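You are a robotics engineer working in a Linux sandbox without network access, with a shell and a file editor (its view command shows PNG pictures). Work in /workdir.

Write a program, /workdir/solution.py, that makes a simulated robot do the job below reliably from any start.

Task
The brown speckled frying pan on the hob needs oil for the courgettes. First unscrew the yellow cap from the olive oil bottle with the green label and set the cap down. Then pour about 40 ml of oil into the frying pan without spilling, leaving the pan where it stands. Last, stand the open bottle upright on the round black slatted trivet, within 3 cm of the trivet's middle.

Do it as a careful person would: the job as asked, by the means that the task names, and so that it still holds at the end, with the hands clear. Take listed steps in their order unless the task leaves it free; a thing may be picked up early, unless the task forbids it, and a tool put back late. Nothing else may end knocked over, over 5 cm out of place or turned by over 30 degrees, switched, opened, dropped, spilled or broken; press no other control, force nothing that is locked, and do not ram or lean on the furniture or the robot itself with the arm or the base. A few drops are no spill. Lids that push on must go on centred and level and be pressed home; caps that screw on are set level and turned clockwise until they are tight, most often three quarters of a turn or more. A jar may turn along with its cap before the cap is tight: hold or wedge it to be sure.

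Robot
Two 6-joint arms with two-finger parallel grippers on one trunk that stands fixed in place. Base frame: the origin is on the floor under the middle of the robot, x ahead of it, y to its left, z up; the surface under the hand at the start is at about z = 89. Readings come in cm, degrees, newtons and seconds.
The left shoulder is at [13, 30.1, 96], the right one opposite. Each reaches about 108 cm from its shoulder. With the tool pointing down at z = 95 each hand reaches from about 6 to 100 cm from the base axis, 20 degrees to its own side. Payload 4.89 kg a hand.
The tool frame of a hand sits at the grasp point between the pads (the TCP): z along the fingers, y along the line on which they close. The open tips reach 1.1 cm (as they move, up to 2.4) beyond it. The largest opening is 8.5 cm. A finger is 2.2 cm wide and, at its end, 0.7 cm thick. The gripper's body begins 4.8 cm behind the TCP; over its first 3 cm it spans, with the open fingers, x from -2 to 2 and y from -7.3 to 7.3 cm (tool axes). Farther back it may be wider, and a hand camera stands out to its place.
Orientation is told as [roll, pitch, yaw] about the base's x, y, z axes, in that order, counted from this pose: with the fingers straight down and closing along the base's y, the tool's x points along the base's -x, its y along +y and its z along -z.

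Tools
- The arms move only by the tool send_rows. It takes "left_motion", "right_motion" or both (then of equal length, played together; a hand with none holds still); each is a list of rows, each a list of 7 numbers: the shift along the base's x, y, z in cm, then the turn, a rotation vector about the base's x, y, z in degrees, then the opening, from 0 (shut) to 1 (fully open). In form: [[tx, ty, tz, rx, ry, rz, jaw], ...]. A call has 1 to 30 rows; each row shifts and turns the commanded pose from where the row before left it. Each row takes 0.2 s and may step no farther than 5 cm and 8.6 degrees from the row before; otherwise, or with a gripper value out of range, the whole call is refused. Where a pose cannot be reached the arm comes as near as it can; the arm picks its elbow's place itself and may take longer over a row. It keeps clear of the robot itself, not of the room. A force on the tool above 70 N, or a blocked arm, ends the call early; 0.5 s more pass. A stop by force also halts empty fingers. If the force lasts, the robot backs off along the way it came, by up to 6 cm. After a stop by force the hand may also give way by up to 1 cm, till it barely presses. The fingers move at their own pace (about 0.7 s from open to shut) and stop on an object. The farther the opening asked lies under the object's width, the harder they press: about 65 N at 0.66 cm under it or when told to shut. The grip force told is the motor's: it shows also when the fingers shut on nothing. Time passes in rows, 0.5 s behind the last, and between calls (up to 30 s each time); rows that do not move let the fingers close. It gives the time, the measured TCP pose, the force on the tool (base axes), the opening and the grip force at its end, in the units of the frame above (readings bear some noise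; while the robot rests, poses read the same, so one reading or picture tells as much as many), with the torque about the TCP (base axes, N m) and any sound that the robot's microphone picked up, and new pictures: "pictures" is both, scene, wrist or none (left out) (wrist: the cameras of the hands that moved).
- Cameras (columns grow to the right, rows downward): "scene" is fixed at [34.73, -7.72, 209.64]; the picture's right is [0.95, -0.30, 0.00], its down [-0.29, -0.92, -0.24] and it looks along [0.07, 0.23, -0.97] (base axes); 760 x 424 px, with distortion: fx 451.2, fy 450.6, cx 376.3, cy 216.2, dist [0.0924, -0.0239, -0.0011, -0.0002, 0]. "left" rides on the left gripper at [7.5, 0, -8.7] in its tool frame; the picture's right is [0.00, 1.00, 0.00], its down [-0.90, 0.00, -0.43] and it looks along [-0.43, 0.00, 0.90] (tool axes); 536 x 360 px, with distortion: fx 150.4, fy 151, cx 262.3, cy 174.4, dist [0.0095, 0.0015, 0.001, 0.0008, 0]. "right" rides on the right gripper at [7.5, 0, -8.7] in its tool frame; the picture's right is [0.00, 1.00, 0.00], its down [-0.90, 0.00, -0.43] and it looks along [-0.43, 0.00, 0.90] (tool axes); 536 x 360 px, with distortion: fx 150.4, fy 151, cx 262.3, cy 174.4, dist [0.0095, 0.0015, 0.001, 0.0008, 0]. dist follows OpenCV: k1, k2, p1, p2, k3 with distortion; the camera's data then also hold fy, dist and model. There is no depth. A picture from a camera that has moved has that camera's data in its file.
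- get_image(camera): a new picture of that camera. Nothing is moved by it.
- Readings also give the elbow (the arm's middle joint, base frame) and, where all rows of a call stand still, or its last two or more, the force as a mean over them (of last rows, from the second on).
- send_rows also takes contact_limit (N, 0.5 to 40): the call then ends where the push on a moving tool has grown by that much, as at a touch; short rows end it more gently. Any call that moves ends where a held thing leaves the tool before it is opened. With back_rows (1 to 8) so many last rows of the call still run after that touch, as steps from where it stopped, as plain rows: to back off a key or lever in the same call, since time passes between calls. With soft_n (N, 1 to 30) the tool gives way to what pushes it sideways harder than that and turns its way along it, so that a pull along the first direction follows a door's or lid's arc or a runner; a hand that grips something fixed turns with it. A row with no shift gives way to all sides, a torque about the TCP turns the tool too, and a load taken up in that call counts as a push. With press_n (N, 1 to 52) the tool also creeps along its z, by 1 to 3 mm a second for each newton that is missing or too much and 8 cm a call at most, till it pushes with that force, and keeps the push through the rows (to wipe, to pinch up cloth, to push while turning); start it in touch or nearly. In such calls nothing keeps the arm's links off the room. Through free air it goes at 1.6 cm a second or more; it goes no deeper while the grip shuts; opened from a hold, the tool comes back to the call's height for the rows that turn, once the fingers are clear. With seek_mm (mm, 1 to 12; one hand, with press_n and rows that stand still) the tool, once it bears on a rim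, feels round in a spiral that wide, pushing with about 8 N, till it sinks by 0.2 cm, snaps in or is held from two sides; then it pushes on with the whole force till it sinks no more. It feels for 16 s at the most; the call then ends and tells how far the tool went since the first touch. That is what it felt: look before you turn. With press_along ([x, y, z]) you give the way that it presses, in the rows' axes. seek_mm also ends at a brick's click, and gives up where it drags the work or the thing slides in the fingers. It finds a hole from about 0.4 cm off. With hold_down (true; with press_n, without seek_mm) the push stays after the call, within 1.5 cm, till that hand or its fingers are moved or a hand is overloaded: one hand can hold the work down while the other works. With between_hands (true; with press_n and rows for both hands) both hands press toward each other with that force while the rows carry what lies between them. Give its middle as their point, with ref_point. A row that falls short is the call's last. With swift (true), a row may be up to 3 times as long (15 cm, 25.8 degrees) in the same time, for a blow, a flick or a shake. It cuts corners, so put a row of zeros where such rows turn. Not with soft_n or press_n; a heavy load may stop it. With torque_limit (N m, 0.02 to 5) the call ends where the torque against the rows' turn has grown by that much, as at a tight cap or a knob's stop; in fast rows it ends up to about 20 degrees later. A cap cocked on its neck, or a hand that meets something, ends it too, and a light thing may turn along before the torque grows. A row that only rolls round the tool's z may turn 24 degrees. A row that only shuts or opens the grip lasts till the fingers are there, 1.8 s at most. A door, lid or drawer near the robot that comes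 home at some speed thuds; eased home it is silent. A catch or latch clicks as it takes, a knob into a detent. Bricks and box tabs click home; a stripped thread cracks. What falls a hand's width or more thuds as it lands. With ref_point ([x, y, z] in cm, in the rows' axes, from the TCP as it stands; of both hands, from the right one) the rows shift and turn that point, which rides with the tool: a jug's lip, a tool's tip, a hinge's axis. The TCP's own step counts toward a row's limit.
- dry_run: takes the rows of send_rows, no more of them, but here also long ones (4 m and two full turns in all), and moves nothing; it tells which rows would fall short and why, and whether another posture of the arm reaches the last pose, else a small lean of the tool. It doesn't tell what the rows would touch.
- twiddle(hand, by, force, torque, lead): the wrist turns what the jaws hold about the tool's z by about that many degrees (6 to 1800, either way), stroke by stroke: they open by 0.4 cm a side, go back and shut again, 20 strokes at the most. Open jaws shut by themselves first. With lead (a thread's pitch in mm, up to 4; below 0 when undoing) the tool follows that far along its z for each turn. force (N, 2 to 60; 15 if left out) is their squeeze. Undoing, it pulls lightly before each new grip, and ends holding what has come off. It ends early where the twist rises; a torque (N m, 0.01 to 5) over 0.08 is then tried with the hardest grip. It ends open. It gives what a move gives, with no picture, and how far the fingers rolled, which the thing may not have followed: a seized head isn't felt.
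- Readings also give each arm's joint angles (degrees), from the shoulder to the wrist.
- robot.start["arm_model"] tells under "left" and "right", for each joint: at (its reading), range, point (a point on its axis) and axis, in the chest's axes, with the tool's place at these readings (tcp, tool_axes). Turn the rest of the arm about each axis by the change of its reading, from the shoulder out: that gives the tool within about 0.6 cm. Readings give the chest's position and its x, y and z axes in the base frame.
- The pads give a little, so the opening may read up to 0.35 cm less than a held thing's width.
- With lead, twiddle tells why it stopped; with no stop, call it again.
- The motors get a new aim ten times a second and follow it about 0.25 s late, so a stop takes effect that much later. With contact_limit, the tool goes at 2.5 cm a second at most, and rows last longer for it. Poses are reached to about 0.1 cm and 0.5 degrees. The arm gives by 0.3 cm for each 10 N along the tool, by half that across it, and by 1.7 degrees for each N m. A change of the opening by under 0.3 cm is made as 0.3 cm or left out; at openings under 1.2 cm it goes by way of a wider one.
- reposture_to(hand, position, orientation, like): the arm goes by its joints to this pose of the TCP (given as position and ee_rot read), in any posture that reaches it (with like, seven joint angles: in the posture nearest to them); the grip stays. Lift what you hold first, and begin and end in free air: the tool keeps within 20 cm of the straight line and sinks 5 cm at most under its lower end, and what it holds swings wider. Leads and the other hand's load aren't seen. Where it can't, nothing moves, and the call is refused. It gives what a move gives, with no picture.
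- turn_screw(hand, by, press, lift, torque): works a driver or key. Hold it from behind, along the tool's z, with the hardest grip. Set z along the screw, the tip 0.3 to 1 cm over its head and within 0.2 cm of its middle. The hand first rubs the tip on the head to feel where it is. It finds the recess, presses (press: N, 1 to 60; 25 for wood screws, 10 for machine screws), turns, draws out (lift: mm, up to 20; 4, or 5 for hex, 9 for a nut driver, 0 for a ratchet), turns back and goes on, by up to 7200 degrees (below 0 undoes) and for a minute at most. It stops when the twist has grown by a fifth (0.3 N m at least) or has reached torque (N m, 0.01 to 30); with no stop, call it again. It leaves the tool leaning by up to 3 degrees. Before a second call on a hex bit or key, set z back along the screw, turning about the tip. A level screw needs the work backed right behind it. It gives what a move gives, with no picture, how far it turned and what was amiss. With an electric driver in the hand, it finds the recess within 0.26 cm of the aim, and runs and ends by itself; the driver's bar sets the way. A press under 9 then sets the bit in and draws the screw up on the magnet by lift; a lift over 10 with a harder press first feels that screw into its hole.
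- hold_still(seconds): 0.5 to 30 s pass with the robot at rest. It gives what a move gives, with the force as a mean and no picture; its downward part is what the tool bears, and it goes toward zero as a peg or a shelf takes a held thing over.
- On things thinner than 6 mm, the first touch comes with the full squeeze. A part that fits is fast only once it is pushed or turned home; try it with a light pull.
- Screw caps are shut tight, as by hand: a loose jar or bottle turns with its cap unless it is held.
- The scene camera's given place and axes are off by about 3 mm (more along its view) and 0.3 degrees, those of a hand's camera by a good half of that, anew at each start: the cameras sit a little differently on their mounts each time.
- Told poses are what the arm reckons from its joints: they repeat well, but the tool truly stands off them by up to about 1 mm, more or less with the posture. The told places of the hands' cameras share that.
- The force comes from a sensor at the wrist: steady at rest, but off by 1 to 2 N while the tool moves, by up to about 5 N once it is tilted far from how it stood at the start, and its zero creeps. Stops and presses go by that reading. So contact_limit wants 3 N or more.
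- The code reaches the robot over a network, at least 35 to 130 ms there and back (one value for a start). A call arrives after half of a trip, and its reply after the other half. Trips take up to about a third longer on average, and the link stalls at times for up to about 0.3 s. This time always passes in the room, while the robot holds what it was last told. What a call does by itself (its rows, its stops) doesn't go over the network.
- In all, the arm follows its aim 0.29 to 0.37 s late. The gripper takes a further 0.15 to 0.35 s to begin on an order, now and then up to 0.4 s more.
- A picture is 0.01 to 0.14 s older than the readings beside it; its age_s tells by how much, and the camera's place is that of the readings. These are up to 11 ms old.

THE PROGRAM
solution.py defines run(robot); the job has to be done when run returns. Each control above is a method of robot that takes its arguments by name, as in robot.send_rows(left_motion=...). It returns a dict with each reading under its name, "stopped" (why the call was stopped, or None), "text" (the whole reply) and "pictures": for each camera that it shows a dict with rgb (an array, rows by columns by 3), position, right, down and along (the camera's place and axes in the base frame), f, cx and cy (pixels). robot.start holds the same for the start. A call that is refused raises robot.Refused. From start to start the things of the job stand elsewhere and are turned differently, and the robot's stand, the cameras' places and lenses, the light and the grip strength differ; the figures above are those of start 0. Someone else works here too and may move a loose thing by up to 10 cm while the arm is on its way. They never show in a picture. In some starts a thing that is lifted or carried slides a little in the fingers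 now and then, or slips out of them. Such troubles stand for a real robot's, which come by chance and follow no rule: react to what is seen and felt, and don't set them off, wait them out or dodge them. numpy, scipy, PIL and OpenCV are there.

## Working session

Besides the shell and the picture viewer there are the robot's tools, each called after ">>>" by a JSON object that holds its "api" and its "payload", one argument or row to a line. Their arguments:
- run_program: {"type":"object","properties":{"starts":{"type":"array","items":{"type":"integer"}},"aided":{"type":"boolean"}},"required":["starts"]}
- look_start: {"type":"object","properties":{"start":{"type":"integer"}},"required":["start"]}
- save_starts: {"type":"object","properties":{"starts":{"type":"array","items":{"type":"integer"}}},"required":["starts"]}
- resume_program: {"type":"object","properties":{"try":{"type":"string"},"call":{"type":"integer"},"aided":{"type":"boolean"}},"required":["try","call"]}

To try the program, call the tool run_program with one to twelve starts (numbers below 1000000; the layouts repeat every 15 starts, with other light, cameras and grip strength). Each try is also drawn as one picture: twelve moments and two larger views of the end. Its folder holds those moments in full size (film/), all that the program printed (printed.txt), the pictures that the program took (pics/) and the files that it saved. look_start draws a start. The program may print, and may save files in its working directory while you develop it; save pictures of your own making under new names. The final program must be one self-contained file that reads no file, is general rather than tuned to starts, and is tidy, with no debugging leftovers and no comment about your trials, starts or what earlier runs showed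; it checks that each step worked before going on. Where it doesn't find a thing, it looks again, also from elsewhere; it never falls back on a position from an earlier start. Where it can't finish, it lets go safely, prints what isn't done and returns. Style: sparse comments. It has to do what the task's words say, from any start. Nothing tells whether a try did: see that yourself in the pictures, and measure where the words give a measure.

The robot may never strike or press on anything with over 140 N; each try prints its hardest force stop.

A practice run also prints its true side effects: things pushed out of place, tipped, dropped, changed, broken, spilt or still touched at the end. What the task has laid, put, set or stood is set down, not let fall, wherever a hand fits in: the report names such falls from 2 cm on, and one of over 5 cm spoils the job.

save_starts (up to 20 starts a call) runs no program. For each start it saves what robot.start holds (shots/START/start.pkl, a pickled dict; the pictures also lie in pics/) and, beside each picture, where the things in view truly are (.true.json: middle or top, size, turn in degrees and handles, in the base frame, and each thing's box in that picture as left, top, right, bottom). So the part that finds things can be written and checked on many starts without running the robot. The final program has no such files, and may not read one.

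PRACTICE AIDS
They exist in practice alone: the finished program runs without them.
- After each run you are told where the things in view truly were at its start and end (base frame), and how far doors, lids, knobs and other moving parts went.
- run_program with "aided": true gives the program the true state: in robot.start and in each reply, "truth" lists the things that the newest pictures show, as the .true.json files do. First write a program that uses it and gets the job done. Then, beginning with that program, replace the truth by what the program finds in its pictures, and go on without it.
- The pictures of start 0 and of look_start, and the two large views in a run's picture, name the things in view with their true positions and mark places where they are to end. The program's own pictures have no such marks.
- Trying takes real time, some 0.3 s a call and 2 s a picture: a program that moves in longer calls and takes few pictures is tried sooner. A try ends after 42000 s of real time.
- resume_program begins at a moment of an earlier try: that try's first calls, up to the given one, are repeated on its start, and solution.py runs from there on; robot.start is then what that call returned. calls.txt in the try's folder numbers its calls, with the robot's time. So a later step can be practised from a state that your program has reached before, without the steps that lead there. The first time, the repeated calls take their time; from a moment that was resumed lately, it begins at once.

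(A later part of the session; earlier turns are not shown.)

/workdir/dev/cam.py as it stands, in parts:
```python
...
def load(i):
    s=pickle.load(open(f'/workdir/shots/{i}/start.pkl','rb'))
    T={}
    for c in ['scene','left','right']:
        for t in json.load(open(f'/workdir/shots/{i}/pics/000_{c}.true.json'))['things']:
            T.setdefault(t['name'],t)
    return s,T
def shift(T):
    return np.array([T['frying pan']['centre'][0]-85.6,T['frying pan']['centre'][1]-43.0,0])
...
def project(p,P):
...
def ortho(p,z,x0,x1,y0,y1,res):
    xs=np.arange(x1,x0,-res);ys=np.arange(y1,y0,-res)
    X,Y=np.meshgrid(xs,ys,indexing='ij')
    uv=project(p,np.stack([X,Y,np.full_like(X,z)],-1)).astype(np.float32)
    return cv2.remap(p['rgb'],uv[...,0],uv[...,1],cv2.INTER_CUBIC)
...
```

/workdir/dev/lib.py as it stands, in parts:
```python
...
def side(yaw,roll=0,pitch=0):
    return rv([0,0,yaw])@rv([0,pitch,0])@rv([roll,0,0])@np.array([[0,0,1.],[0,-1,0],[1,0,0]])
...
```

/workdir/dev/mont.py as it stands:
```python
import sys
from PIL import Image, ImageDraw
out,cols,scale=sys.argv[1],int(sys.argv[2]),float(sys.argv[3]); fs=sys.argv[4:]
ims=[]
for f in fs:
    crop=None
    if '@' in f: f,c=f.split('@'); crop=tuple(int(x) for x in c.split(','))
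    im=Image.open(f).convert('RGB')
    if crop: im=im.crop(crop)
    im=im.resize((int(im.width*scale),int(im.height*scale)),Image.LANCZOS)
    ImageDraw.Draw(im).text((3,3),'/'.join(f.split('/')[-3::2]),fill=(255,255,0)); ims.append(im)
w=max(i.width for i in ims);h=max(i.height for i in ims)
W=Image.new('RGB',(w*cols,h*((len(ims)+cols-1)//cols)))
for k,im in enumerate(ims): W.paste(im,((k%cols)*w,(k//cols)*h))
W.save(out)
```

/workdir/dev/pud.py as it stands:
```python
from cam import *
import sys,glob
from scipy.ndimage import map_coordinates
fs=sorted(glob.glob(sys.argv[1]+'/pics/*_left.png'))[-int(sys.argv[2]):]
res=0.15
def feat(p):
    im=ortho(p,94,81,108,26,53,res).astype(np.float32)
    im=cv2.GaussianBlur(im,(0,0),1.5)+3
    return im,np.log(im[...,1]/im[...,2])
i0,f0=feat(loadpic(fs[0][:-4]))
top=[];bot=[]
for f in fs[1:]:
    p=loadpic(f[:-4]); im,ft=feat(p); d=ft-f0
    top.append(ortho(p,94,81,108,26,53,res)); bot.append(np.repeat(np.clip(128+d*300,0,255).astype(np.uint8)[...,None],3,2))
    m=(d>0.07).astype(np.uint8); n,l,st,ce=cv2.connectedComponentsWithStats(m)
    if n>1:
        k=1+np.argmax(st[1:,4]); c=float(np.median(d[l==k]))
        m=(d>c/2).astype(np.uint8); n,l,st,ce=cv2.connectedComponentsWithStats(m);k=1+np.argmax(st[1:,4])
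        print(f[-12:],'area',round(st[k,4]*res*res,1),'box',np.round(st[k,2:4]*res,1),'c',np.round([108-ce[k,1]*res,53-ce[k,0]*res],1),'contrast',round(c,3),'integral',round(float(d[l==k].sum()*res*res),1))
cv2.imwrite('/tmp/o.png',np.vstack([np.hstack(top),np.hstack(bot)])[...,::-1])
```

View /tmp/o.png

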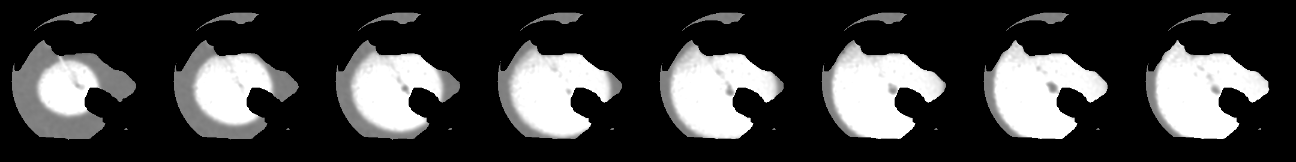

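>>> {"api": "save_starts", "payload": {
  "starts": [20,21,22,23,24,25,26,27,28,29,30,31,32,33,34,35,36,37,38,39]
}}

```text
shots/20: start.pkl, pics/000_scene.true.json, pics/000_right.true.json, pics/000_left.true.json
shots/21: start.pkl, pics/000_scene.true.json, pics/000_right.true.json, pics/000_left.true.json
shots/22: start.pkl, pics/000_scene.true.json, pics/000_right.true.json, pics/000_left.true.json
shots/23: start.pkl, pics/000_scene.true.json, pics/000_right.true.json, pics/000_left.true.json
shots/24: start.pkl, pics/000_scene.true.json, pics/000_right.true.json, pics/000_left.true.json
shots/25: start.pkl, pics/000_scene.true.json, pics/000_right.true.json, pics/000_left.true.json
shots/26: start.pkl, pics/000_scene.true.json, pics/000_right.true.json, pics/000_left.true.json
shots/27: start.pkl, pics/000_scene.true.json, pics/000_right.true.json, pics/000_left.true.json
shots/28: start.pkl, pics/000_scene.true.json, pics/000_right.true.json, pics/000_left.true.json
shots/29: start.pkl, pics/000_scene.true.json, pics/000_right.true.json, pics/000_left.true.json
shots/30: start.pkl, pics/000_scene.true.json, pics/000_right.true.json, pics/000_left.true.json
shots/31: start.pkl, pics/000_scene.true.json, pics/000_right.true.json, pics/000_left.true.json
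shots/32: start.pkl, pics/000_scene.true.json, pics/000_right.true.json, pics/000_left.true.json
shots/33: start.pkl, pics/000_scene.true.json, pics/000_right.true.json, pics/000_left.true.json
shots/34: start.pkl, pics/000_scene.true.json, pics/000_right.true.json, pics/000_left.true.json
shots/35: start.pkl, pics/000_scene.true.json, pics/000_right.true.json, pics/000_left.true.json
shots/36: start.pkl, pics/000_scene.true.json, pics/000_right.true.json, pics/000_left.true.json
shots/37: start.pkl, pics/000_scene.true.json, pics/000_right.true.json, pics/000_left.true.json
shots/38: start.pkl, pics/000_scene.true.json, pics/000_right.true.json, pics/000_left.true.json
shots/39: start.pkl, pics/000_scene.true.json, pics/000_right.true.json, pics/000_left.true.json
```

```bash
cd /workdir/dev; python3 -c "
from cam import *
rows=[];crops=[];tv=[]
for i in range(40):
    s,T=load(i); p=s['pictures']['left']; c=np.array(T['lid']['centre'])
    uv=project(p,[c])[0]; d=np.linalg.norm(c-p['position']); r=int(150*5/d)
    im=cv2.copyMakeBorder(p['rgb'],80,80,80,80,0); u,v=int(uv[0])+80,int(uv[1])+80
    crops.append(cv2.resize(im[v-r:v+r,u-r:u+r],(120,120),interpolation=cv2.INTER_CUBIC))
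    t=T['trivet'].get('top'); tv.append(cv2.resize(ortho(s['pictures']['left' if i%2 else 'right'],90.8,t[0]-14,t[0]+14,t[1]-14,t[1]+14,0.2),(120,120),interpolation=cv2.INTER_AREA))
cv2.imwrite('/tmp/o.png',np.vstack([np.hstack(crops[k:k+10]) for k in range(0,40,10)]+[np.hstack(tv[k:k+10]) for k in range(0,40,10)])[...,::-1])
"
```

```text
(no output)
```

View /tmp/o.png

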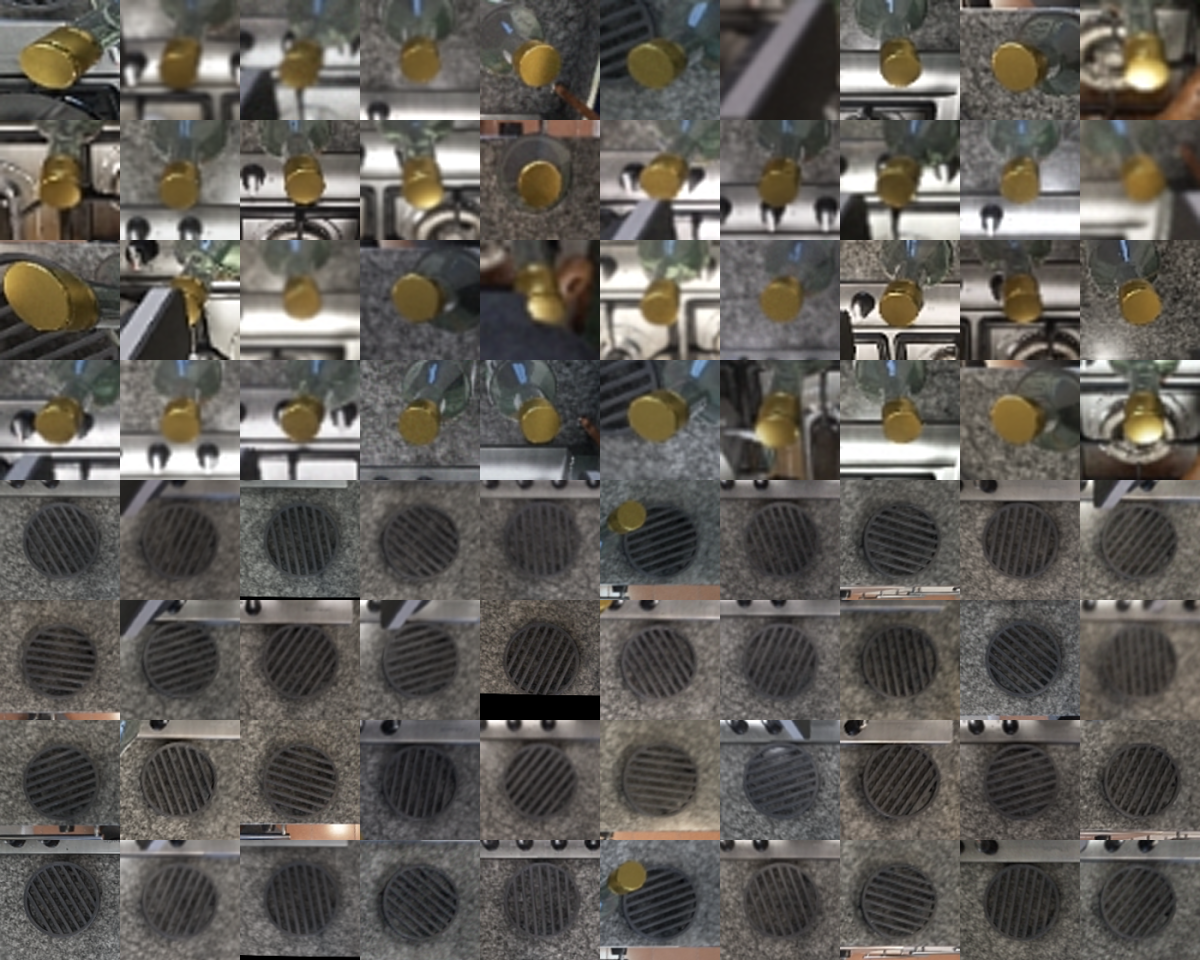

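```bash
cd /workdir; ls; ls dev runs; cat dev/lib.py; cat dev/e4.py
```

```text
dev
pics
runs
shots
solution.py
start0
dev:
cal.py
cam.py
e1.py
e2.py
e3.py
e4.py
e5.py
e6.py
e7.py
e8.py
kin.py
lib.py
mont.py
pud.py

runs:
002_start0
003_start0
004_start0
005_start0
006_start0
007_start0
008_start0
009_start0
010_start0
import numpy as np
from scipy.spatial.transform import Rotation as Rot
R0=np.diag([-1.,1,-1])
def rv(v): return Rot.from_rotvec(np.radians(v)).as_matrix()
def side(yaw,roll=0,pitch=0):
    return rv([0,0,yaw])@rv([0,pitch,0])@rv([roll,0,0])@np.array([[0,0,1.],[0,-1,0],[1,0,0]])
def top(yaw): return rv([0,0,yaw])@R0
def euler(R): return Rot.from_matrix(R@R0.T).as_euler('xyz',degrees=True).tolist()
class Bot:
    def __init__(s,robot):
        s.r=robot; s.last=robot.start; s.jaw={h:(1.0 if robot.start[h+'_gripper_width']>8.3 else 0.0) for h in('left','right')}
    def pose(s,h):
        return np.array(s.last[h+'_position'],float),Rot.from_euler('xyz',s.last[h+'_ee_rot'],degrees=True).as_matrix()@R0
    def brief(s,tag,h):
        r=s.last
        print(tag,'t',r['clock'],r[h+'_position'],r[h+'_ee_rot'],'F',r[h+'_contact_force'],'T',r[h+'_wrist_torque'],'w',r[h+'_gripper_width'],r[h+'_finger_force'],'q',r[h+'_joint angles'],'stop',r['stopped'])
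    def rows(s,h,P=None,R=None,step=3.0,turn=6.0):
        p,r=s.pose(h)
        d=np.zeros(3) if P is None else np.asarray(P,float)-p
        w=np.zeros(3) if R is None else np.degrees(Rot.from_matrix(R@r.T).as_rotvec())
        n=int(max(1,np.ceil(np.linalg.norm(d)/step),np.ceil(np.linalg.norm(w)/turn)))
        return [[*(d/n),*(w/n),s.jaw[h]] for _ in range(n)]
    def send(s,h,rows,**k):
        for i in range(0,len(rows),30):
            kk=dict(k)
            if i+30<len(rows): kk.pop('pictures',None)
            s.last=s.r.send_rows(**{h+'_motion':[[float(x) for x in r] for r in rows[i:i+30]]},**kk)
            if s.last['stopped']: break
        return s.last
    def move(s,h,P=None,R=None,step=3.0,turn=6.0,**k):
        return s.send(h,s.rows(h,P,R,step,turn),**k)
    def grip(s,h,jaw,**k):
        s.jaw[h]=jaw
        return s.send(h,[[0,0,0,0,0,0,jaw]],**k)
    def still(s,t):
        s.last=s.r.hold_still(seconds=t); return s.last
def truth(r,name):
    tr=r['truth']
    if isinstance(tr,dict): tr=tr.get('things',tr)
    return [t for t in tr if t['name']==name]
def aim(P,tgt,up):
    z=np.array(tgt,float)-P; z/=np.linalg.norm(z); x=np.array(up,float)-z*(np.dot(up,z)); x/=np.linalg.norm(x); return np.c_[x,np.cross(z,x),z]
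def weigh(b,t=2):
    return np.array(b.still(t)['left_mean force'])
def scale(b,n):
    out=[]
    b.grip('left',1)
    for _ in range(n):
        b.send('left',[[0,0,-0.6,0,0,0,1]]); b.grip('left',0); b.send('left',[[0,0,0.6,0,0,0,0]])
        weigh(b,0.5); f1=weigh(b,0.5)[2]; b.grip('left',1); f0=weigh(b,0.5)[2]
        out.append(round(float(f0-f1),2))
    b.grip('left',0)
    print('scale',out,'mean',round(float(np.mean(out)),3))
    return np.mean(out)
def run(robot):
    b=Bot(robot)
    cap=np.array(truth(robot.start,'lid')[0]['centre'])
    b.move('left',[cap[0],cap[1],126],top(0))
    b.move('left',[cap[0],cap[1],116.3],step=2,contact_limit=8)
    b.grip('left',0)
    b.move('left',[cap[0],cap[1],118.3],step=0.5)
    b.move('left',[45,12,118.3],step=1.5)
    b.move('left',[45,12,115.3],step=0.3,contact_limit=9); b.brief('down','left')
    B=b.pose('left')[0]; B[2]=101
    b.grip('left',1); b.move('left',[45,12,128])
    b.move('left',[38,10,130],top(0))
    b.last=robot.reposture_to(hand='left',position=[45,5,130],orientation=euler(side(-20)),like=[37,-12,0,99,-4,-107,0])
    b.move('left',[45,-3,125],side(-15)); b.move('left',[42,-3,103],side(-10)); b.move('left',[37,0,101],side(-5))
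    b.move('left',B-[8,0,0],side(0),pictures='wrist'); b.brief('pre','left')
    b.move('left',B,side(0),step=1,contact_limit=4)
    b.grip('left',0); b.brief('grip','left')
    b.move('right',[B[0],B[1],125],top(90))
    b.move('right',[B[0],B[1],116.6],step=2,contact_limit=8)
    b.last=robot.twiddle(hand='right',by=-900,force=60,torque=2.5,lead=-3); b.brief('tw','right'); b.jaw['right']=0
    p,R=b.pose('right')
    b.move('right',p+[0,0,4],step=1); b.brief('capup','right')
    if b.last['right_contact_force'][2]<-2: return
    b.move('right',[36,-19,121.5],top(90),turn=8)
    b.move('right',[36,-19,94],top(90)); b.brief('low','right')
    b.move('right',[36,-19,89.5],step=0.3,contact_limit=4,pictures='wrist'); b.brief('capdown','right')
    b.grip('right',0.6); b.move('right',[36,-19,120],pictures='wrist'); print(truth(b.last,'lid'))
    b.jaw['right']=1
    print('rest',weigh(b))
    b.move('left',B+[0,0,3],step=1); b.brief('lift','left')
    print('lifted',weigh(b))
    b.move('left',[52,12,112],step=2);b.move('left',[60,20,116],side(0),step=2); b.move('left',[90,26,116],step=2,pictures='both'); b.brief('over','left')
    b.move('right',[60,-10,125],aim(np.array([60,-10,125.]),(75,0,89),(-1,0,0)))
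    P=np.array([84,6,121.]); b.move('right',P,aim(P,(93,40,102),(1,0,0)),pictures='wrist'); b.brief('watch','right')
    b.move('left',[91,25,111],side(0,-60),step=2,turn=4,pictures='both'); b.brief('tilt','left')
    for a in (-60,-30,0,30,60,0,-60):
        b.move('left',[91,25,116],side(0,a),step=2,turn=6); print(a,weigh(b,0.5),weigh(b,0.5),weigh(b,0.5),b.last['left_wrist_torque'],b.last['clock'])
    b.move('left',[91,25,111],side(0,-60),step=2,turn=4)
```

```bash
cd /workdir/dev; cat cam.py kin.py mont.py; nproc
```

```text
import numpy as np, cv2, pickle, json
def load(i):
    s=pickle.load(open(f'/workdir/shots/{i}/start.pkl','rb'))
    T={}
    for c in ['scene','left','right']:
        for t in json.load(open(f'/workdir/shots/{i}/pics/000_{c}.true.json'))['things']:
            T.setdefault(t['name'],t)
    return s,T
def shift(T):
    return np.array([T['frying pan']['centre'][0]-85.6,T['frying pan']['centre'][1]-43.0,0])
def axes(p): return np.array([p['right'],p['down'],p['along']],float)
def project(p,P):
    q=(np.asarray(P,float)-np.asarray(p['position']))@axes(p).T
    z=np.maximum(q[...,2],1e-3)
    x,y=q[...,0]/z,q[...,1]/z
    k1,k2,p1,p2,k3=p['dist']
    r2=x*x+y*y
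    g=1+k1*r2+k2*r2**2+k3*r2**3
    u=x*g+2*p1*x*y+p2*(r2+2*x*x); v=y*g+p1*(r2+2*y*y)+2*p2*x*y
    out=np.stack([p['f']*u+p['cx'],p['fy']*v+p['cy']],-1)
    out[(q[...,2]<1)|(r2>6)]=-1e4
    return out
def ray(p,uv):
    K=np.array([[p['f'],0,p['cx']],[0,p['fy'],p['cy']],[0,0,1]])
    n=cv2.undistortPoints(np.asarray(uv,float).reshape(-1,1,2),K,np.asarray(p['dist'],float)).reshape(-1,2)
    d=np.c_[n,np.ones(len(n))]@axes(p)
    return d/np.linalg.norm(d,axis=1,keepdims=True)
def onplane(p,uv,z):
    d=ray(p,uv); o=np.asarray(p['position'])
    return o+d*((z-o[2])/d[:,2:3])
def tri(obs):
    A=np.zeros((3,3));b=np.zeros(3)
    for o,d in obs:
        M=np.eye(3)-np.outer(d,d);A+=M;b+=M@o
    X=np.linalg.solve(A,b)
    return X,[np.linalg.norm(np.cross(X-o,d)) for o,d in obs]
def ortho(p,z,x0,x1,y0,y1,res):
    xs=np.arange(x1,x0,-res);ys=np.arange(y1,y0,-res)
    X,Y=np.meshgrid(xs,ys,indexing='ij')
    uv=project(p,np.stack([X,Y,np.full_like(X,z)],-1)).astype(np.float32)
    return cv2.remap(p['rgb'],uv[...,0],uv[...,1],cv2.INTER_CUBIC)
def loadpic(path):
    p=json.load(open(path+'.json')); p['rgb']=cv2.imread(path+'.png')[...,::-1].copy()
    for k in('position','right','down','along','dist'): p[k]=np.array(p[k],float)
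    return p
import numpy as np, pickle
from scipy.spatial.transform import Rotation as Rot
S=pickle.load(open('/workdir/shots/0/start.pkl','rb'))
CH=np.array([0,0,96.])
R0=np.diag([-1.,1,-1])
def rv(v): return Rot.from_rotvec(np.radians(v)).as_matrix()
def fk(h,q,full=False):
    m=S['arm_model'][h]; R=np.eye(3); t=np.zeros(3); pts=[];axs=[]
    for j in range(7):
        a=np.array(m['axis'][j],float); p=np.array(m['point'][j],float)
        pts.append(R@p+t+CH); axs.append(R@a)
        if not a.any(): continue
        Rj=rv(a/np.linalg.norm(a)*(q[j]-m['at'][j]))
        t=t+R@(p-Rj@p); R=R@Rj
    P=R@np.array(m['tcp'])+t+CH; T=R@np.array(m['tool_axes']).T
    return (P,T,np.array(pts),np.array(axs)) if full else (P,T)
def ik(h,P,T,q0,it=60):
    q=np.array(q0,float); idx=[0,1,3,4,5,6]
    for _ in range(it):
        p,t,pts,axs=fk(h,q,True)
        e=np.r_[np.asarray(P)-p,30*Rot.from_matrix(T@t.T).as_rotvec()]
        if np.linalg.norm(e)<1e-3: break
        J=np.array([np.r_[np.cross(axs[j],p-pts[j]),30*axs[j]] for j in idx]).T
        d=np.degrees(J.T@np.linalg.solve(J@J.T+0.5*np.eye(6),e))
        q[idx]+=d/max(1,np.abs(d).max()/15)
    rng=np.array(S['arm_model'][h]['range'])
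    ok=np.linalg.norm(e)<0.05 and (q>=rng[:,0]-1e-6).all() and (q<=rng[:,1]+1e-6).all()
    return q,ok
def capsules(h,q):
    P,T,p,a=fk(h,q,True)
    inn=(p[1]-p[0])/13.8
    el=p[3]+inn*13.1
    w2=(p[6]-T[:,2]*10-p[5])/10
    wc=p[5]+w2*10
    return {'base':(p[0]-[0,0,16],p[0]+[0,0,1],6.5),'sh':(p[0],p[1]+inn*1.5,6.5),'upper':(p[1],el,5.5),'elbow':(el+inn*1.5,p[3]+inn*0.5,6.3),'fore':(p[3],p[4],4.2),
     'w1':(p[4]-inn*1.5,p[5],4.2),'w2':(p[5]-w2*2,wc,4.2),'w3':(wc-T[:,2]*2,P-T[:,2]*9,4.2),
     'jaw':(P-T[:,2]*5+T[:,1]*5.3,P-T[:,2]*5-T[:,1]*5.3,2.3),'tipa':(P-T[:,2]*4+T[:,1]*5,P+T[:,1]*4.7,1.1),'tipb':(P-T[:,2]*4-T[:,1]*5,P-T[:,1]*4.7,1.1),'cam':(P-T[:,2]*11+T[:,0]*4,P-T[:,2]*10+T[:,0]*8,2.8)}
def segd(a,b):
    t=np.linspace(0,1,15)[:,None]
    A=a[0]+(a[1]-a[0])*t;B=b[0]+(b[1]-b[0])*t
    return np.linalg.norm(A[:,None]-B[None],axis=2).min()-a[2]-b[2]
MAST=(np.array([-3.,0,80]),np.array([-5.,0,150]),3.0)
HEAD=(np.array([-6.,-5,153]),np.array([-6.,5,153]),7.0)
def report(h,q):
    c=capsules(h,q)
    ymax=max((max(v[0][1],v[1][1])+v[2],k) for k,v in c.items())
    selfd=min((segd(c[a],c[b]),a,b) for a in('base','sh','upper') for b in('w2','w3','jaw','cam'))
    mast=min((min(segd(MAST,v),segd(HEAD,v)),k) for k,v in c.items())
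    hood=min((max(67-max(v[0][0],v[1][0])-v[2],160-max(v[0][2],v[1][2])-v[2]),k) for k,v in c.items())
    return f"q={np.round(q).astype(int).tolist()} ymax={ymax[0]:.0f}{ymax[1]} self={selfd[0]:.0f}{selfd[1]}-{selfd[2]} mast={mast[0]:.0f}{mast[1]} hood={hood[0]:.0f}"
def side(yaw,roll=0,pitch=0):
    return rv([0,0,yaw])@rv([0,pitch,0])@rv([roll,0,0])@np.array([[0,0,1.],[0,-1,0],[1,0,0]])
def top(yaw): return rv([0,0,yaw])@R0
def between(ql,qr):
    a=capsules('left',ql);b=capsules('right',qr)
    return min((round(segd(a[i],b[j]),1),i,j) for i in a for j in b)
QS=[35,-10,0,140,40,-90,0]
import sys
from PIL import Image, ImageDraw
out,cols,scale=sys.argv[1],int(sys.argv[2]),float(sys.argv[3]); fs=sys.argv[4:]
ims=[]
for f in fs:
    crop=None
    if '@' in f: f,c=f.split('@'); crop=tuple(int(x) for x in c.split(','))
    im=Image.open(f).convert('RGB')
    if crop: im=im.crop(crop)
    im=im.resize((int(im.width*scale),int(im.height*scale)),Image.LANCZOS)
    ImageDraw.Draw(im).text((3,3),'/'.join(f.split('/')[-3::2]),fill=(255,255,0)); ims.append(im)
w=max(i.width for i in ims);h=max(i.height for i in ims)
W=Image.new('RGB',(w*cols,h*((len(ims)+cols-1)//cols)))
for k,im in enumerate(ims): W.paste(im,((k%cols)*w,(k//cols)*h))
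W.save(out)
2
```

```bash
cd /workdir; python dev/mont.py /tmp/a.png 3 0.95 shots/0/pics/000_left.png shots/0/pics/000_right.png shots/1/pics/000_left.png shots/2/pics/000_left.png shots/3/pics/000_left.png shots/4/pics/000_left.png; cat shots/0/pics/000_left.true.json | head -c 2500; ls runs/005_start0 runs/005_start0/pics
```

```text
{"time_s": 0.0, "things": [{"name": "olive oil bottle", "centre": [40.9, 23.3, 102.9], "size": [7.6, 7.6, 27.8], "yaw": 61.0, "tilt": 0, "foot_top_z": [89.0, 116.8], "box": [136, 136, 210, 193]}, {"name": "frying pan", "centre": [85.6, 43.0, 97.2], "size": [47.3, 28.3, 7.4], "yaw": 159.0, "tilt": 0, "foot_top_z": [93.5, 100.9], "handles": [[72.4, 48.0, 99.1]], "box": [217, 224, 288, 277]}, {"name": "trivet", "top": [41.1, -2.2, 90.8], "size": [12.2, 12.2], "yaw": -149.0}, {"name": "yellow gas valve", "centre": [47.0, 55.9, 116.8], "handles": [[47.0, 55.8, 118.5]], "moves": "turns", "axis": [0.0, -1.0, 0.0], "pivot": [47.0, 55.9, 112.0], "now": 0.0, "shut_open": [0.0, 90.0]}, {"name": "lid", "centre": [40.9, 23.3, 116.1], "size": [3.3, 3.3, 2.0], "yaw": 61.0, "tilt": 0, "foot_top_z": [115.1, 117.1], "box": [119, 181, 150, 205]}, {"name": "straight courgette", "centre": [38.6, -39.9, 91.5], "size": [23.7, 5.2, 5.3], "yaw": -90.0, "tilt": 15, "foot_top_z": [88.2, 94.8], "box": [-24, 131, 26, 150]}, {"name": "courgette slice", "centre": [59.6, -37.2, 92.7], "size": [3.5, 3.1, 0.2], "yaw": -118.0, "tilt": 29, "foot_top_z": [91.6, 93.9]}, {"name": "front left knob", "centre": [55.4, 32.4, 91.7], "handles": [[55.4, 32.4, 92.5]], "moves": "turns", "axis": [0.0, 0.0, 1.0], "pivot": [55.4, 32.4, 90.4], "now": 0.0, "shut_open": [0.0, 170.0], "box": [224, 183, 235, 197]}, {"name": "courgette slice", "centre": [59.1, -40.2, 92.2], "size": [4.9, 4.7,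 0.3], "yaw": -133.0, "tilt": 14, "foot_top_z": [91.3, 93.1], "box": [10, 199, 24, 208]}, {"name": "courgette slice", "centre": [61.7, -36.4, 92.6], "size": [4.1, 3.9, 0.3], "yaw": -128.0, "tilt": 17, "foot_top_z": [91.7, 93.6], "box": [25, 207, 37, 214]}, {"name": "courgette slice", "centre": [62.5, -36.4, 92.5], "size": [4.9, 4.3, 0.3], "yaw": -128.0, "tilt": 17, "foot_top_z": [91.5, 93.5]}, {"name": "courgette slice", "centre": [58.2, -42.9, 91.3], "size": [3.2, 3.1, 0.3], "yaw": -73.0, "tilt": 7, "foot_top_z": [90.9, 91.6]}]}runs/005_start0:
calls.txt
film
film.png
pics
printed.txt
solution.py

runs/005_start0/pics:
000_left.json
000_left.png
000_right.json
000_right.png
000_scene.json
000_scene.png
019_left.json
019_left.png
032_right.json
032_right.png
034_right.json
034_right.png
042_left.json
042_left.png
042_scene.json
042_scene.png
044_right.json
044_right.png
046_left.json
046_left.png
046_scene.json
046_scene.png
```

View /tmp/a.png

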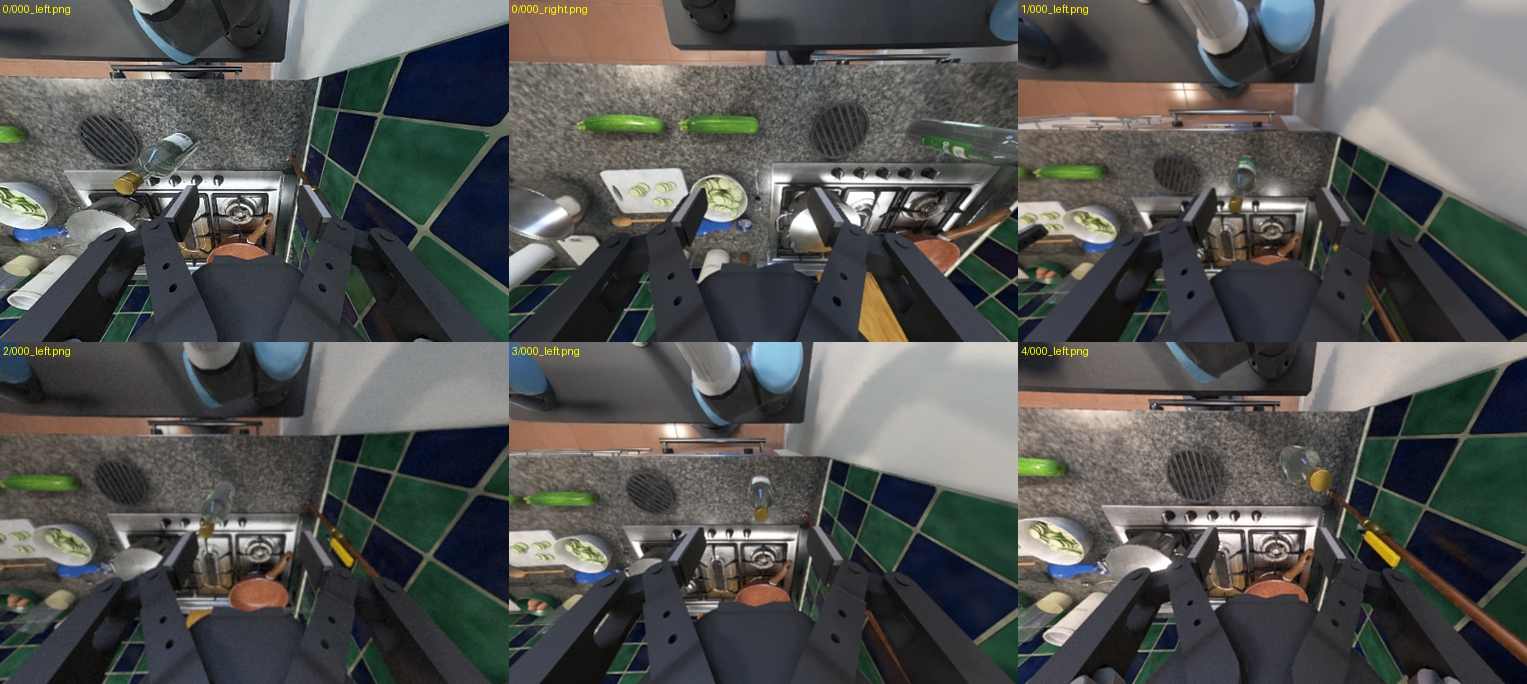

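```bash
cd /workdir/dev; python -c "
from cam import *
import numpy as np
for i in range(40):
    s,T=load(i); sh=shift(T) if 'frying pan' in T else None
    g=lambda n,k='centre':np.round(T[n][k],1).tolist() if n in T else None
    print(i,'sh',None if sh is None else np.round(sh[:2],1).tolist(),'cap',g('lid'),'triv',g('trivet','top'),'panyaw',T.get('frying pan',{}).get('yaw'),'L',s['left_position'],s['left_ee_rot'][2],'R',s['right_position'],s['right_ee_rot'][2])
"; cat /workdir/runs/005_start0/calls.txt | head -50
```

```text
0 sh [0.0, 0.0] cap [40.9, 23.3, 116.1] triv [41.1, -2.2, 90.8] panyaw 159.0 L [35.1, 43.67, 127.89] 0.0 R [38.41, -28.18, 127.86] -0.2
1 sh [10.0, 0.0] cap [43.8, 30.2, 116.1] triv [50.7, -0.1, 90.8] panyaw 159.0 L [29.1, 37.47, 133.44] 0.0 R [38.79, 0.33, 127.91] 0.0
2 sh [0.0, 0.0] cap [42.2, 25.8, 116.1] triv [39.4, -12.4, 90.8] panyaw 159.0 L [31.87, 35.14, 133.91] 0.0 R [51.3, -28.26, 122.95] 0.0
3 sh [5.0, 0.0] cap [37.4, 38.2, 116.1] triv [42.1, -5.7, 90.8] panyaw 159.0 L [29.37, 37.29, 136.18] 0.0 R [51.23, -28.13, 122.96] 0.0
4 sh [0.0, 5.0] cap [35.6, 49.0, 116.1] triv [41.6, 17.4, 90.8] panyaw 159.0 L [37.93, 41.25, 127.91] 0.0 R [38.68, 3.04, 132.24] 0.0
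5 sh [5.0, 0.0] cap [35.8, 18.0, 116.1] triv [38.3, -4.6, 90.8] panyaw 159.0 L [36.21, 30.75, 130.31] 0.0 R [38.33, -28.29, 130.29] 0.0
6 sh [5.0, 0.0] cap [51.0, 15.5, 116.1] triv [46.6, -4.5, 90.8] panyaw 159.0 L [34.4, 32.55, 134.91] 0.0 R [38.56, -4.52, 127.79] 0.0
7 sh [5.0, 0.0] cap [39.6, 41.2, 116.1] triv [38.3, -7.6, 90.8] panyaw 159.0 L [28.95, 37.52, 131.76] -0.1 R [38.57, 3.65, 127.9] 0.0
8 sh [0.0, 5.0] cap [27.3, 23.8, 116.1] triv [42.3, -2.0, 90.8] panyaw 159.0 L [32.11, 34.92, 135.4] 0.0 R [51.27, -28.19, 122.94] 0.0
9 sh [10.0, 0.0] cap [54.1, 40.8, 116.1] triv [51.4, 2.3, 90.8] panyaw 159.0 L [30.01, 36.77, 135.12] 0.0 R [38.82, 1.1, 133.51] 0.0
10 sh [5.0, 5.0] cap [49.2, 34.7, 116.1] triv [40.3, -2.2, 90.8] panyaw 159.0 L [27.94, 38.34, 134.85] 0.0 R [38.75, 0.91, 127.88] 0.0
11 sh [10.0, 0.0] cap [40.5, 34.5, 116.1] triv [52.6, -1.4, 90.8] panyaw 159.0 L [28.03, 38.22, 137.27] 0.0 R [51.29, -28.18, 122.95] 0.0
12 sh [5.0, 0.0] cap [43.9, 36.9, 116.1] triv [47.8, -10.8, 90.8] panyaw 159.0 L [33.59, 33.48, 133.42] 0.0 R [38.78, -0.42, 127.87] 0.0
13 sh [10.0, 5.0] cap [47.9, 37.2, 116.1] triv [52.2, 2.7, 90.8] panyaw 159.0 L [32.4, 34.66, 132.91] 0.0 R [38.13, 6.98, 127.85] 0.1
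14 sh [0.0, 0.0] cap [26.9, 36.4, 116.1] triv [34.3, -4.0, 90.8] panyaw 159.0 L [32.0, 35.05, 135.14] 0.0 R [51.25, -28.14, 122.9] 0.0
15 sh [0.0, 0.0] cap [40.9, 23.3, 116.1] triv [41.1, -2.2, 90.8] panyaw 159.0 L [31.21, 35.7, 136.18] -0.1 R [51.23, -28.19, 122.97] 0.1
16 sh [10.0, 0.0] cap [43.8, 30.2, 116.1] triv [50.7, -0.1, 90.8] panyaw 159.0 L [31.66, 35.34, 136.69] 0.1 R [38.64, 3.46, 131.96] 0.0
17 sh [0.0, 0.0] cap [42.2, 25.8, 116.1] triv [39.4, -12.4, 90.8] panyaw 159.0 L [31.03, 35.9, 137.04] 0.1 R [51.26, -28.22, 122.97] 0.0
18 sh [5.0, 0.0] cap [37.4, 38.2, 116.1] triv [42.1, -5.7, 90.8] panyaw 159.0 L [26.82, 39.2, 135.2] 0.1 R [51.29, -28.18, 122.97] 0.0
19 sh [0.0, 5.0] cap [35.6, 49.0, 116.1] triv [41.6, 17.4, 90.8] panyaw 159.0 L [25.95, 39.71, 135.05] -0.1 R [38.3, 6.11, 127.9] 0.0
20 sh [5.0, 0.0] cap [35.8, 18.0, 116.1] triv [38.3, -4.6, 90.8] panyaw 159.0 L [44.63, 33.87, 127.89] 0.0 R [38.37, -28.21, 127.87] 0.0
21 sh [5.0, 0.0] cap [51.0, 15.5, 116.1] triv [46.6, -4.5, 90.8] panyaw 159.0 L [38.38, 27.91, 135.53] -0.1 R [37.82, -8.62, 127.87] 0.0
22 sh [5.0, 0.0] cap [39.6, 41.2, 116.1] triv [38.3, -7.6, 90.8] panyaw 159.0 L [27.71, 38.54, 134.95] 0.0 R [38.69, 2.68, 127.87] 0.0
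23 sh [0.0, 5.0] cap [27.3, 23.8, 116.1] triv [42.3, -2.0, 90.8] panyaw 159.0 L [32.91, 34.15, 137.93] -0.1 R [51.25, -28.19, 122.93] 0.0
24 sh [10.0, 0.0] cap [54.1, 40.8, 116.1] triv [51.4, 2.3, 90.8] panyaw 159.0 L [22.86, 31.35, 131.56] 0.0 R [38.73, 1.94, 128.0] 0.0
25 sh [5.0, 5.0] cap [49.2, 34.7, 116.1] triv [40.3, -2.2, 90.8] panyaw 159.0 L [40.1, 39.13, 130.27] 0.0 R [38.47, 4.84, 127.86] 0.0
26 sh [10.0, 0.0] cap [40.5, 34.5, 116.1] triv [52.6, -1.4, 90.8] panyaw 159.0 L [39.53, 39.77, 127.88] 0.0 R [38.35, -28.21, 127.94] -0.1
27 sh [5.0, 0.0] cap [43.9, 36.9, 116.1] triv [47.8, -10.8, 90.8] panyaw 159.0 L [36.29, 42.76, 130.67] 0.0 R [38.8, 1.07, 132.04] 0.0
28 sh [10.0, 5.0] cap [47.9, 37.2, 116.1] triv [52.2, 2.7, 90.8] panyaw 159.0 L [33.41, 33.64, 134.81] 0.0 R [38.74, 0.72, 127.95] -0.1
29 sh [0.0, 0.0] cap [26.9, 36.4, 116.1] triv [34.3, -4.0, 90.8] panyaw 159.0 L [23.01, 31.24, 130.93] 0.0 R [38.38, -28.21, 130.92] -0.1
30 sh [0.0, 0.0] cap [40.9, 23.3, 116.1] triv [41.1, -2.2, 90.8] panyaw 159.0 L [32.98, 34.11, 134.88] 0.0 R [51.26, -28.22, 122.94] 0.0
31 sh [10.0, 0.0] cap [43.8, 30.2, 116.1] triv [50.7, -0.1, 90.8] panyaw 159.0 L [34.79, 32.29, 134.69] 0.0 R [38.8, -0.79, 130.48] 0.0
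32 sh [0.0, 0.0] cap [42.2, 25.8, 116.1] triv [39.4, -12.4, 90.8] panyaw 159.0 L [32.05, 34.94, 138.42] 0.0 R [51.34, -28.21, 122.94] -0.1
33 sh [5.0, 0.0] cap [37.4, 38.2, 116.1] triv [42.1, -5.7, 90.8] panyaw 159.0 L [35.64, 43.29, 130.22] -0.1 R [38.31, -28.23, 130.14] -0.1
34 sh [0.0, 5.0] cap [35.6, 49.0, 116.1] triv [41.6, 17.4, 90.8] panyaw 159.0 L [34.44, 44.25, 127.89] 0.0 R [38.28, 6.35, 133.1] 0.0
35 sh [5.0, 0.0] cap [35.8, 18.0, 116.1] triv [38.3, -4.6, 90.8] panyaw 159.0 L [35.63, 31.29, 130.55] 0.0 R [38.38, -28.22, 130.55] 0.0
36 sh [5.0, 0.0] cap [51.0, 15.5, 116.1] triv [46.6, -4.5, 90.8] panyaw 159.0 L [32.43, 21.34, 131.64] 0.0 R [38.09, -7.37, 127.95] 0.0
37 sh [5.0, 0.0] cap [39.6, 41.2, 116.1] triv [38.3, -7.6, 90.8] panyaw 159.0 L [29.43, 37.24, 134.43] 0.0 R [38.8, 1.18, 127.81] -0.2
38 sh [0.0, 5.0] cap [27.3, 23.8, 116.1] triv [42.3, -2.0, 90.8] panyaw 159.0 L [32.53, 34.53, 136.61] 0.0 R [51.28, -28.23, 122.87] 0.0
39 sh [10.0, 0.0] cap [54.1, 40.8, 116.1] triv [51.4, 2.3, 90.8] panyaw 159.0 L [38.37, 40.84, 131.32] 0.0 R [38.67, 3.77, 133.19] 0.3
1 2.3 s send_rows
2 6.9 s send_rows
3 8.8 s send_rows
4 10.6 s send_rows
5 13.1 s send_rows
6 15.7 s send_rows
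7 17.4 s send_rows
8 18.9 s send_rows
9 20.3 s send_rows
10 25.0 s reposture_to
11 26.5 s send_rows
12 28.9 s send_rows
13 30.2 s send_rows
14 31.9 s send_rows
15 35.9 s send_rows
16 38.1 s send_rows
17 42.0 s send_rows
18 46.0 s send_rows
19 67.8 s twiddle
20 69.3 s send_rows
21 72.7 s send_rows
22 75.4 s send_rows
23 78.2 s send_rows
24 79.7 s send_rows
25 82.4 s send_rows
26 85.0 s hold_still
27 86.4 s send_rows
28 89.0 s hold_still
29 90.9 s send_rows
30 92.8 s send_rows
31 96.7 s send_rows
32 100.7 s send_rows
33 107.0 s send_rows
34 110.9 s send_rows
35 112.2 s send_rows
36 113.3 s hold_still
37 114.4 s hold_still
38 115.5 s hold_still
39 117.5 s send_rows
40 118.6 s hold_still
41 119.7 s hold_still
42 120.8 s hold_still
43 122.7 s send_rows
44 123.8 s hold_still
45 124.9 s hold_still
46 126.0 s hold_still
47 128.0 s send_rows
48 129.1 s hold_still
49 130.2 s hold_still
50 131.3 s hold_still
```

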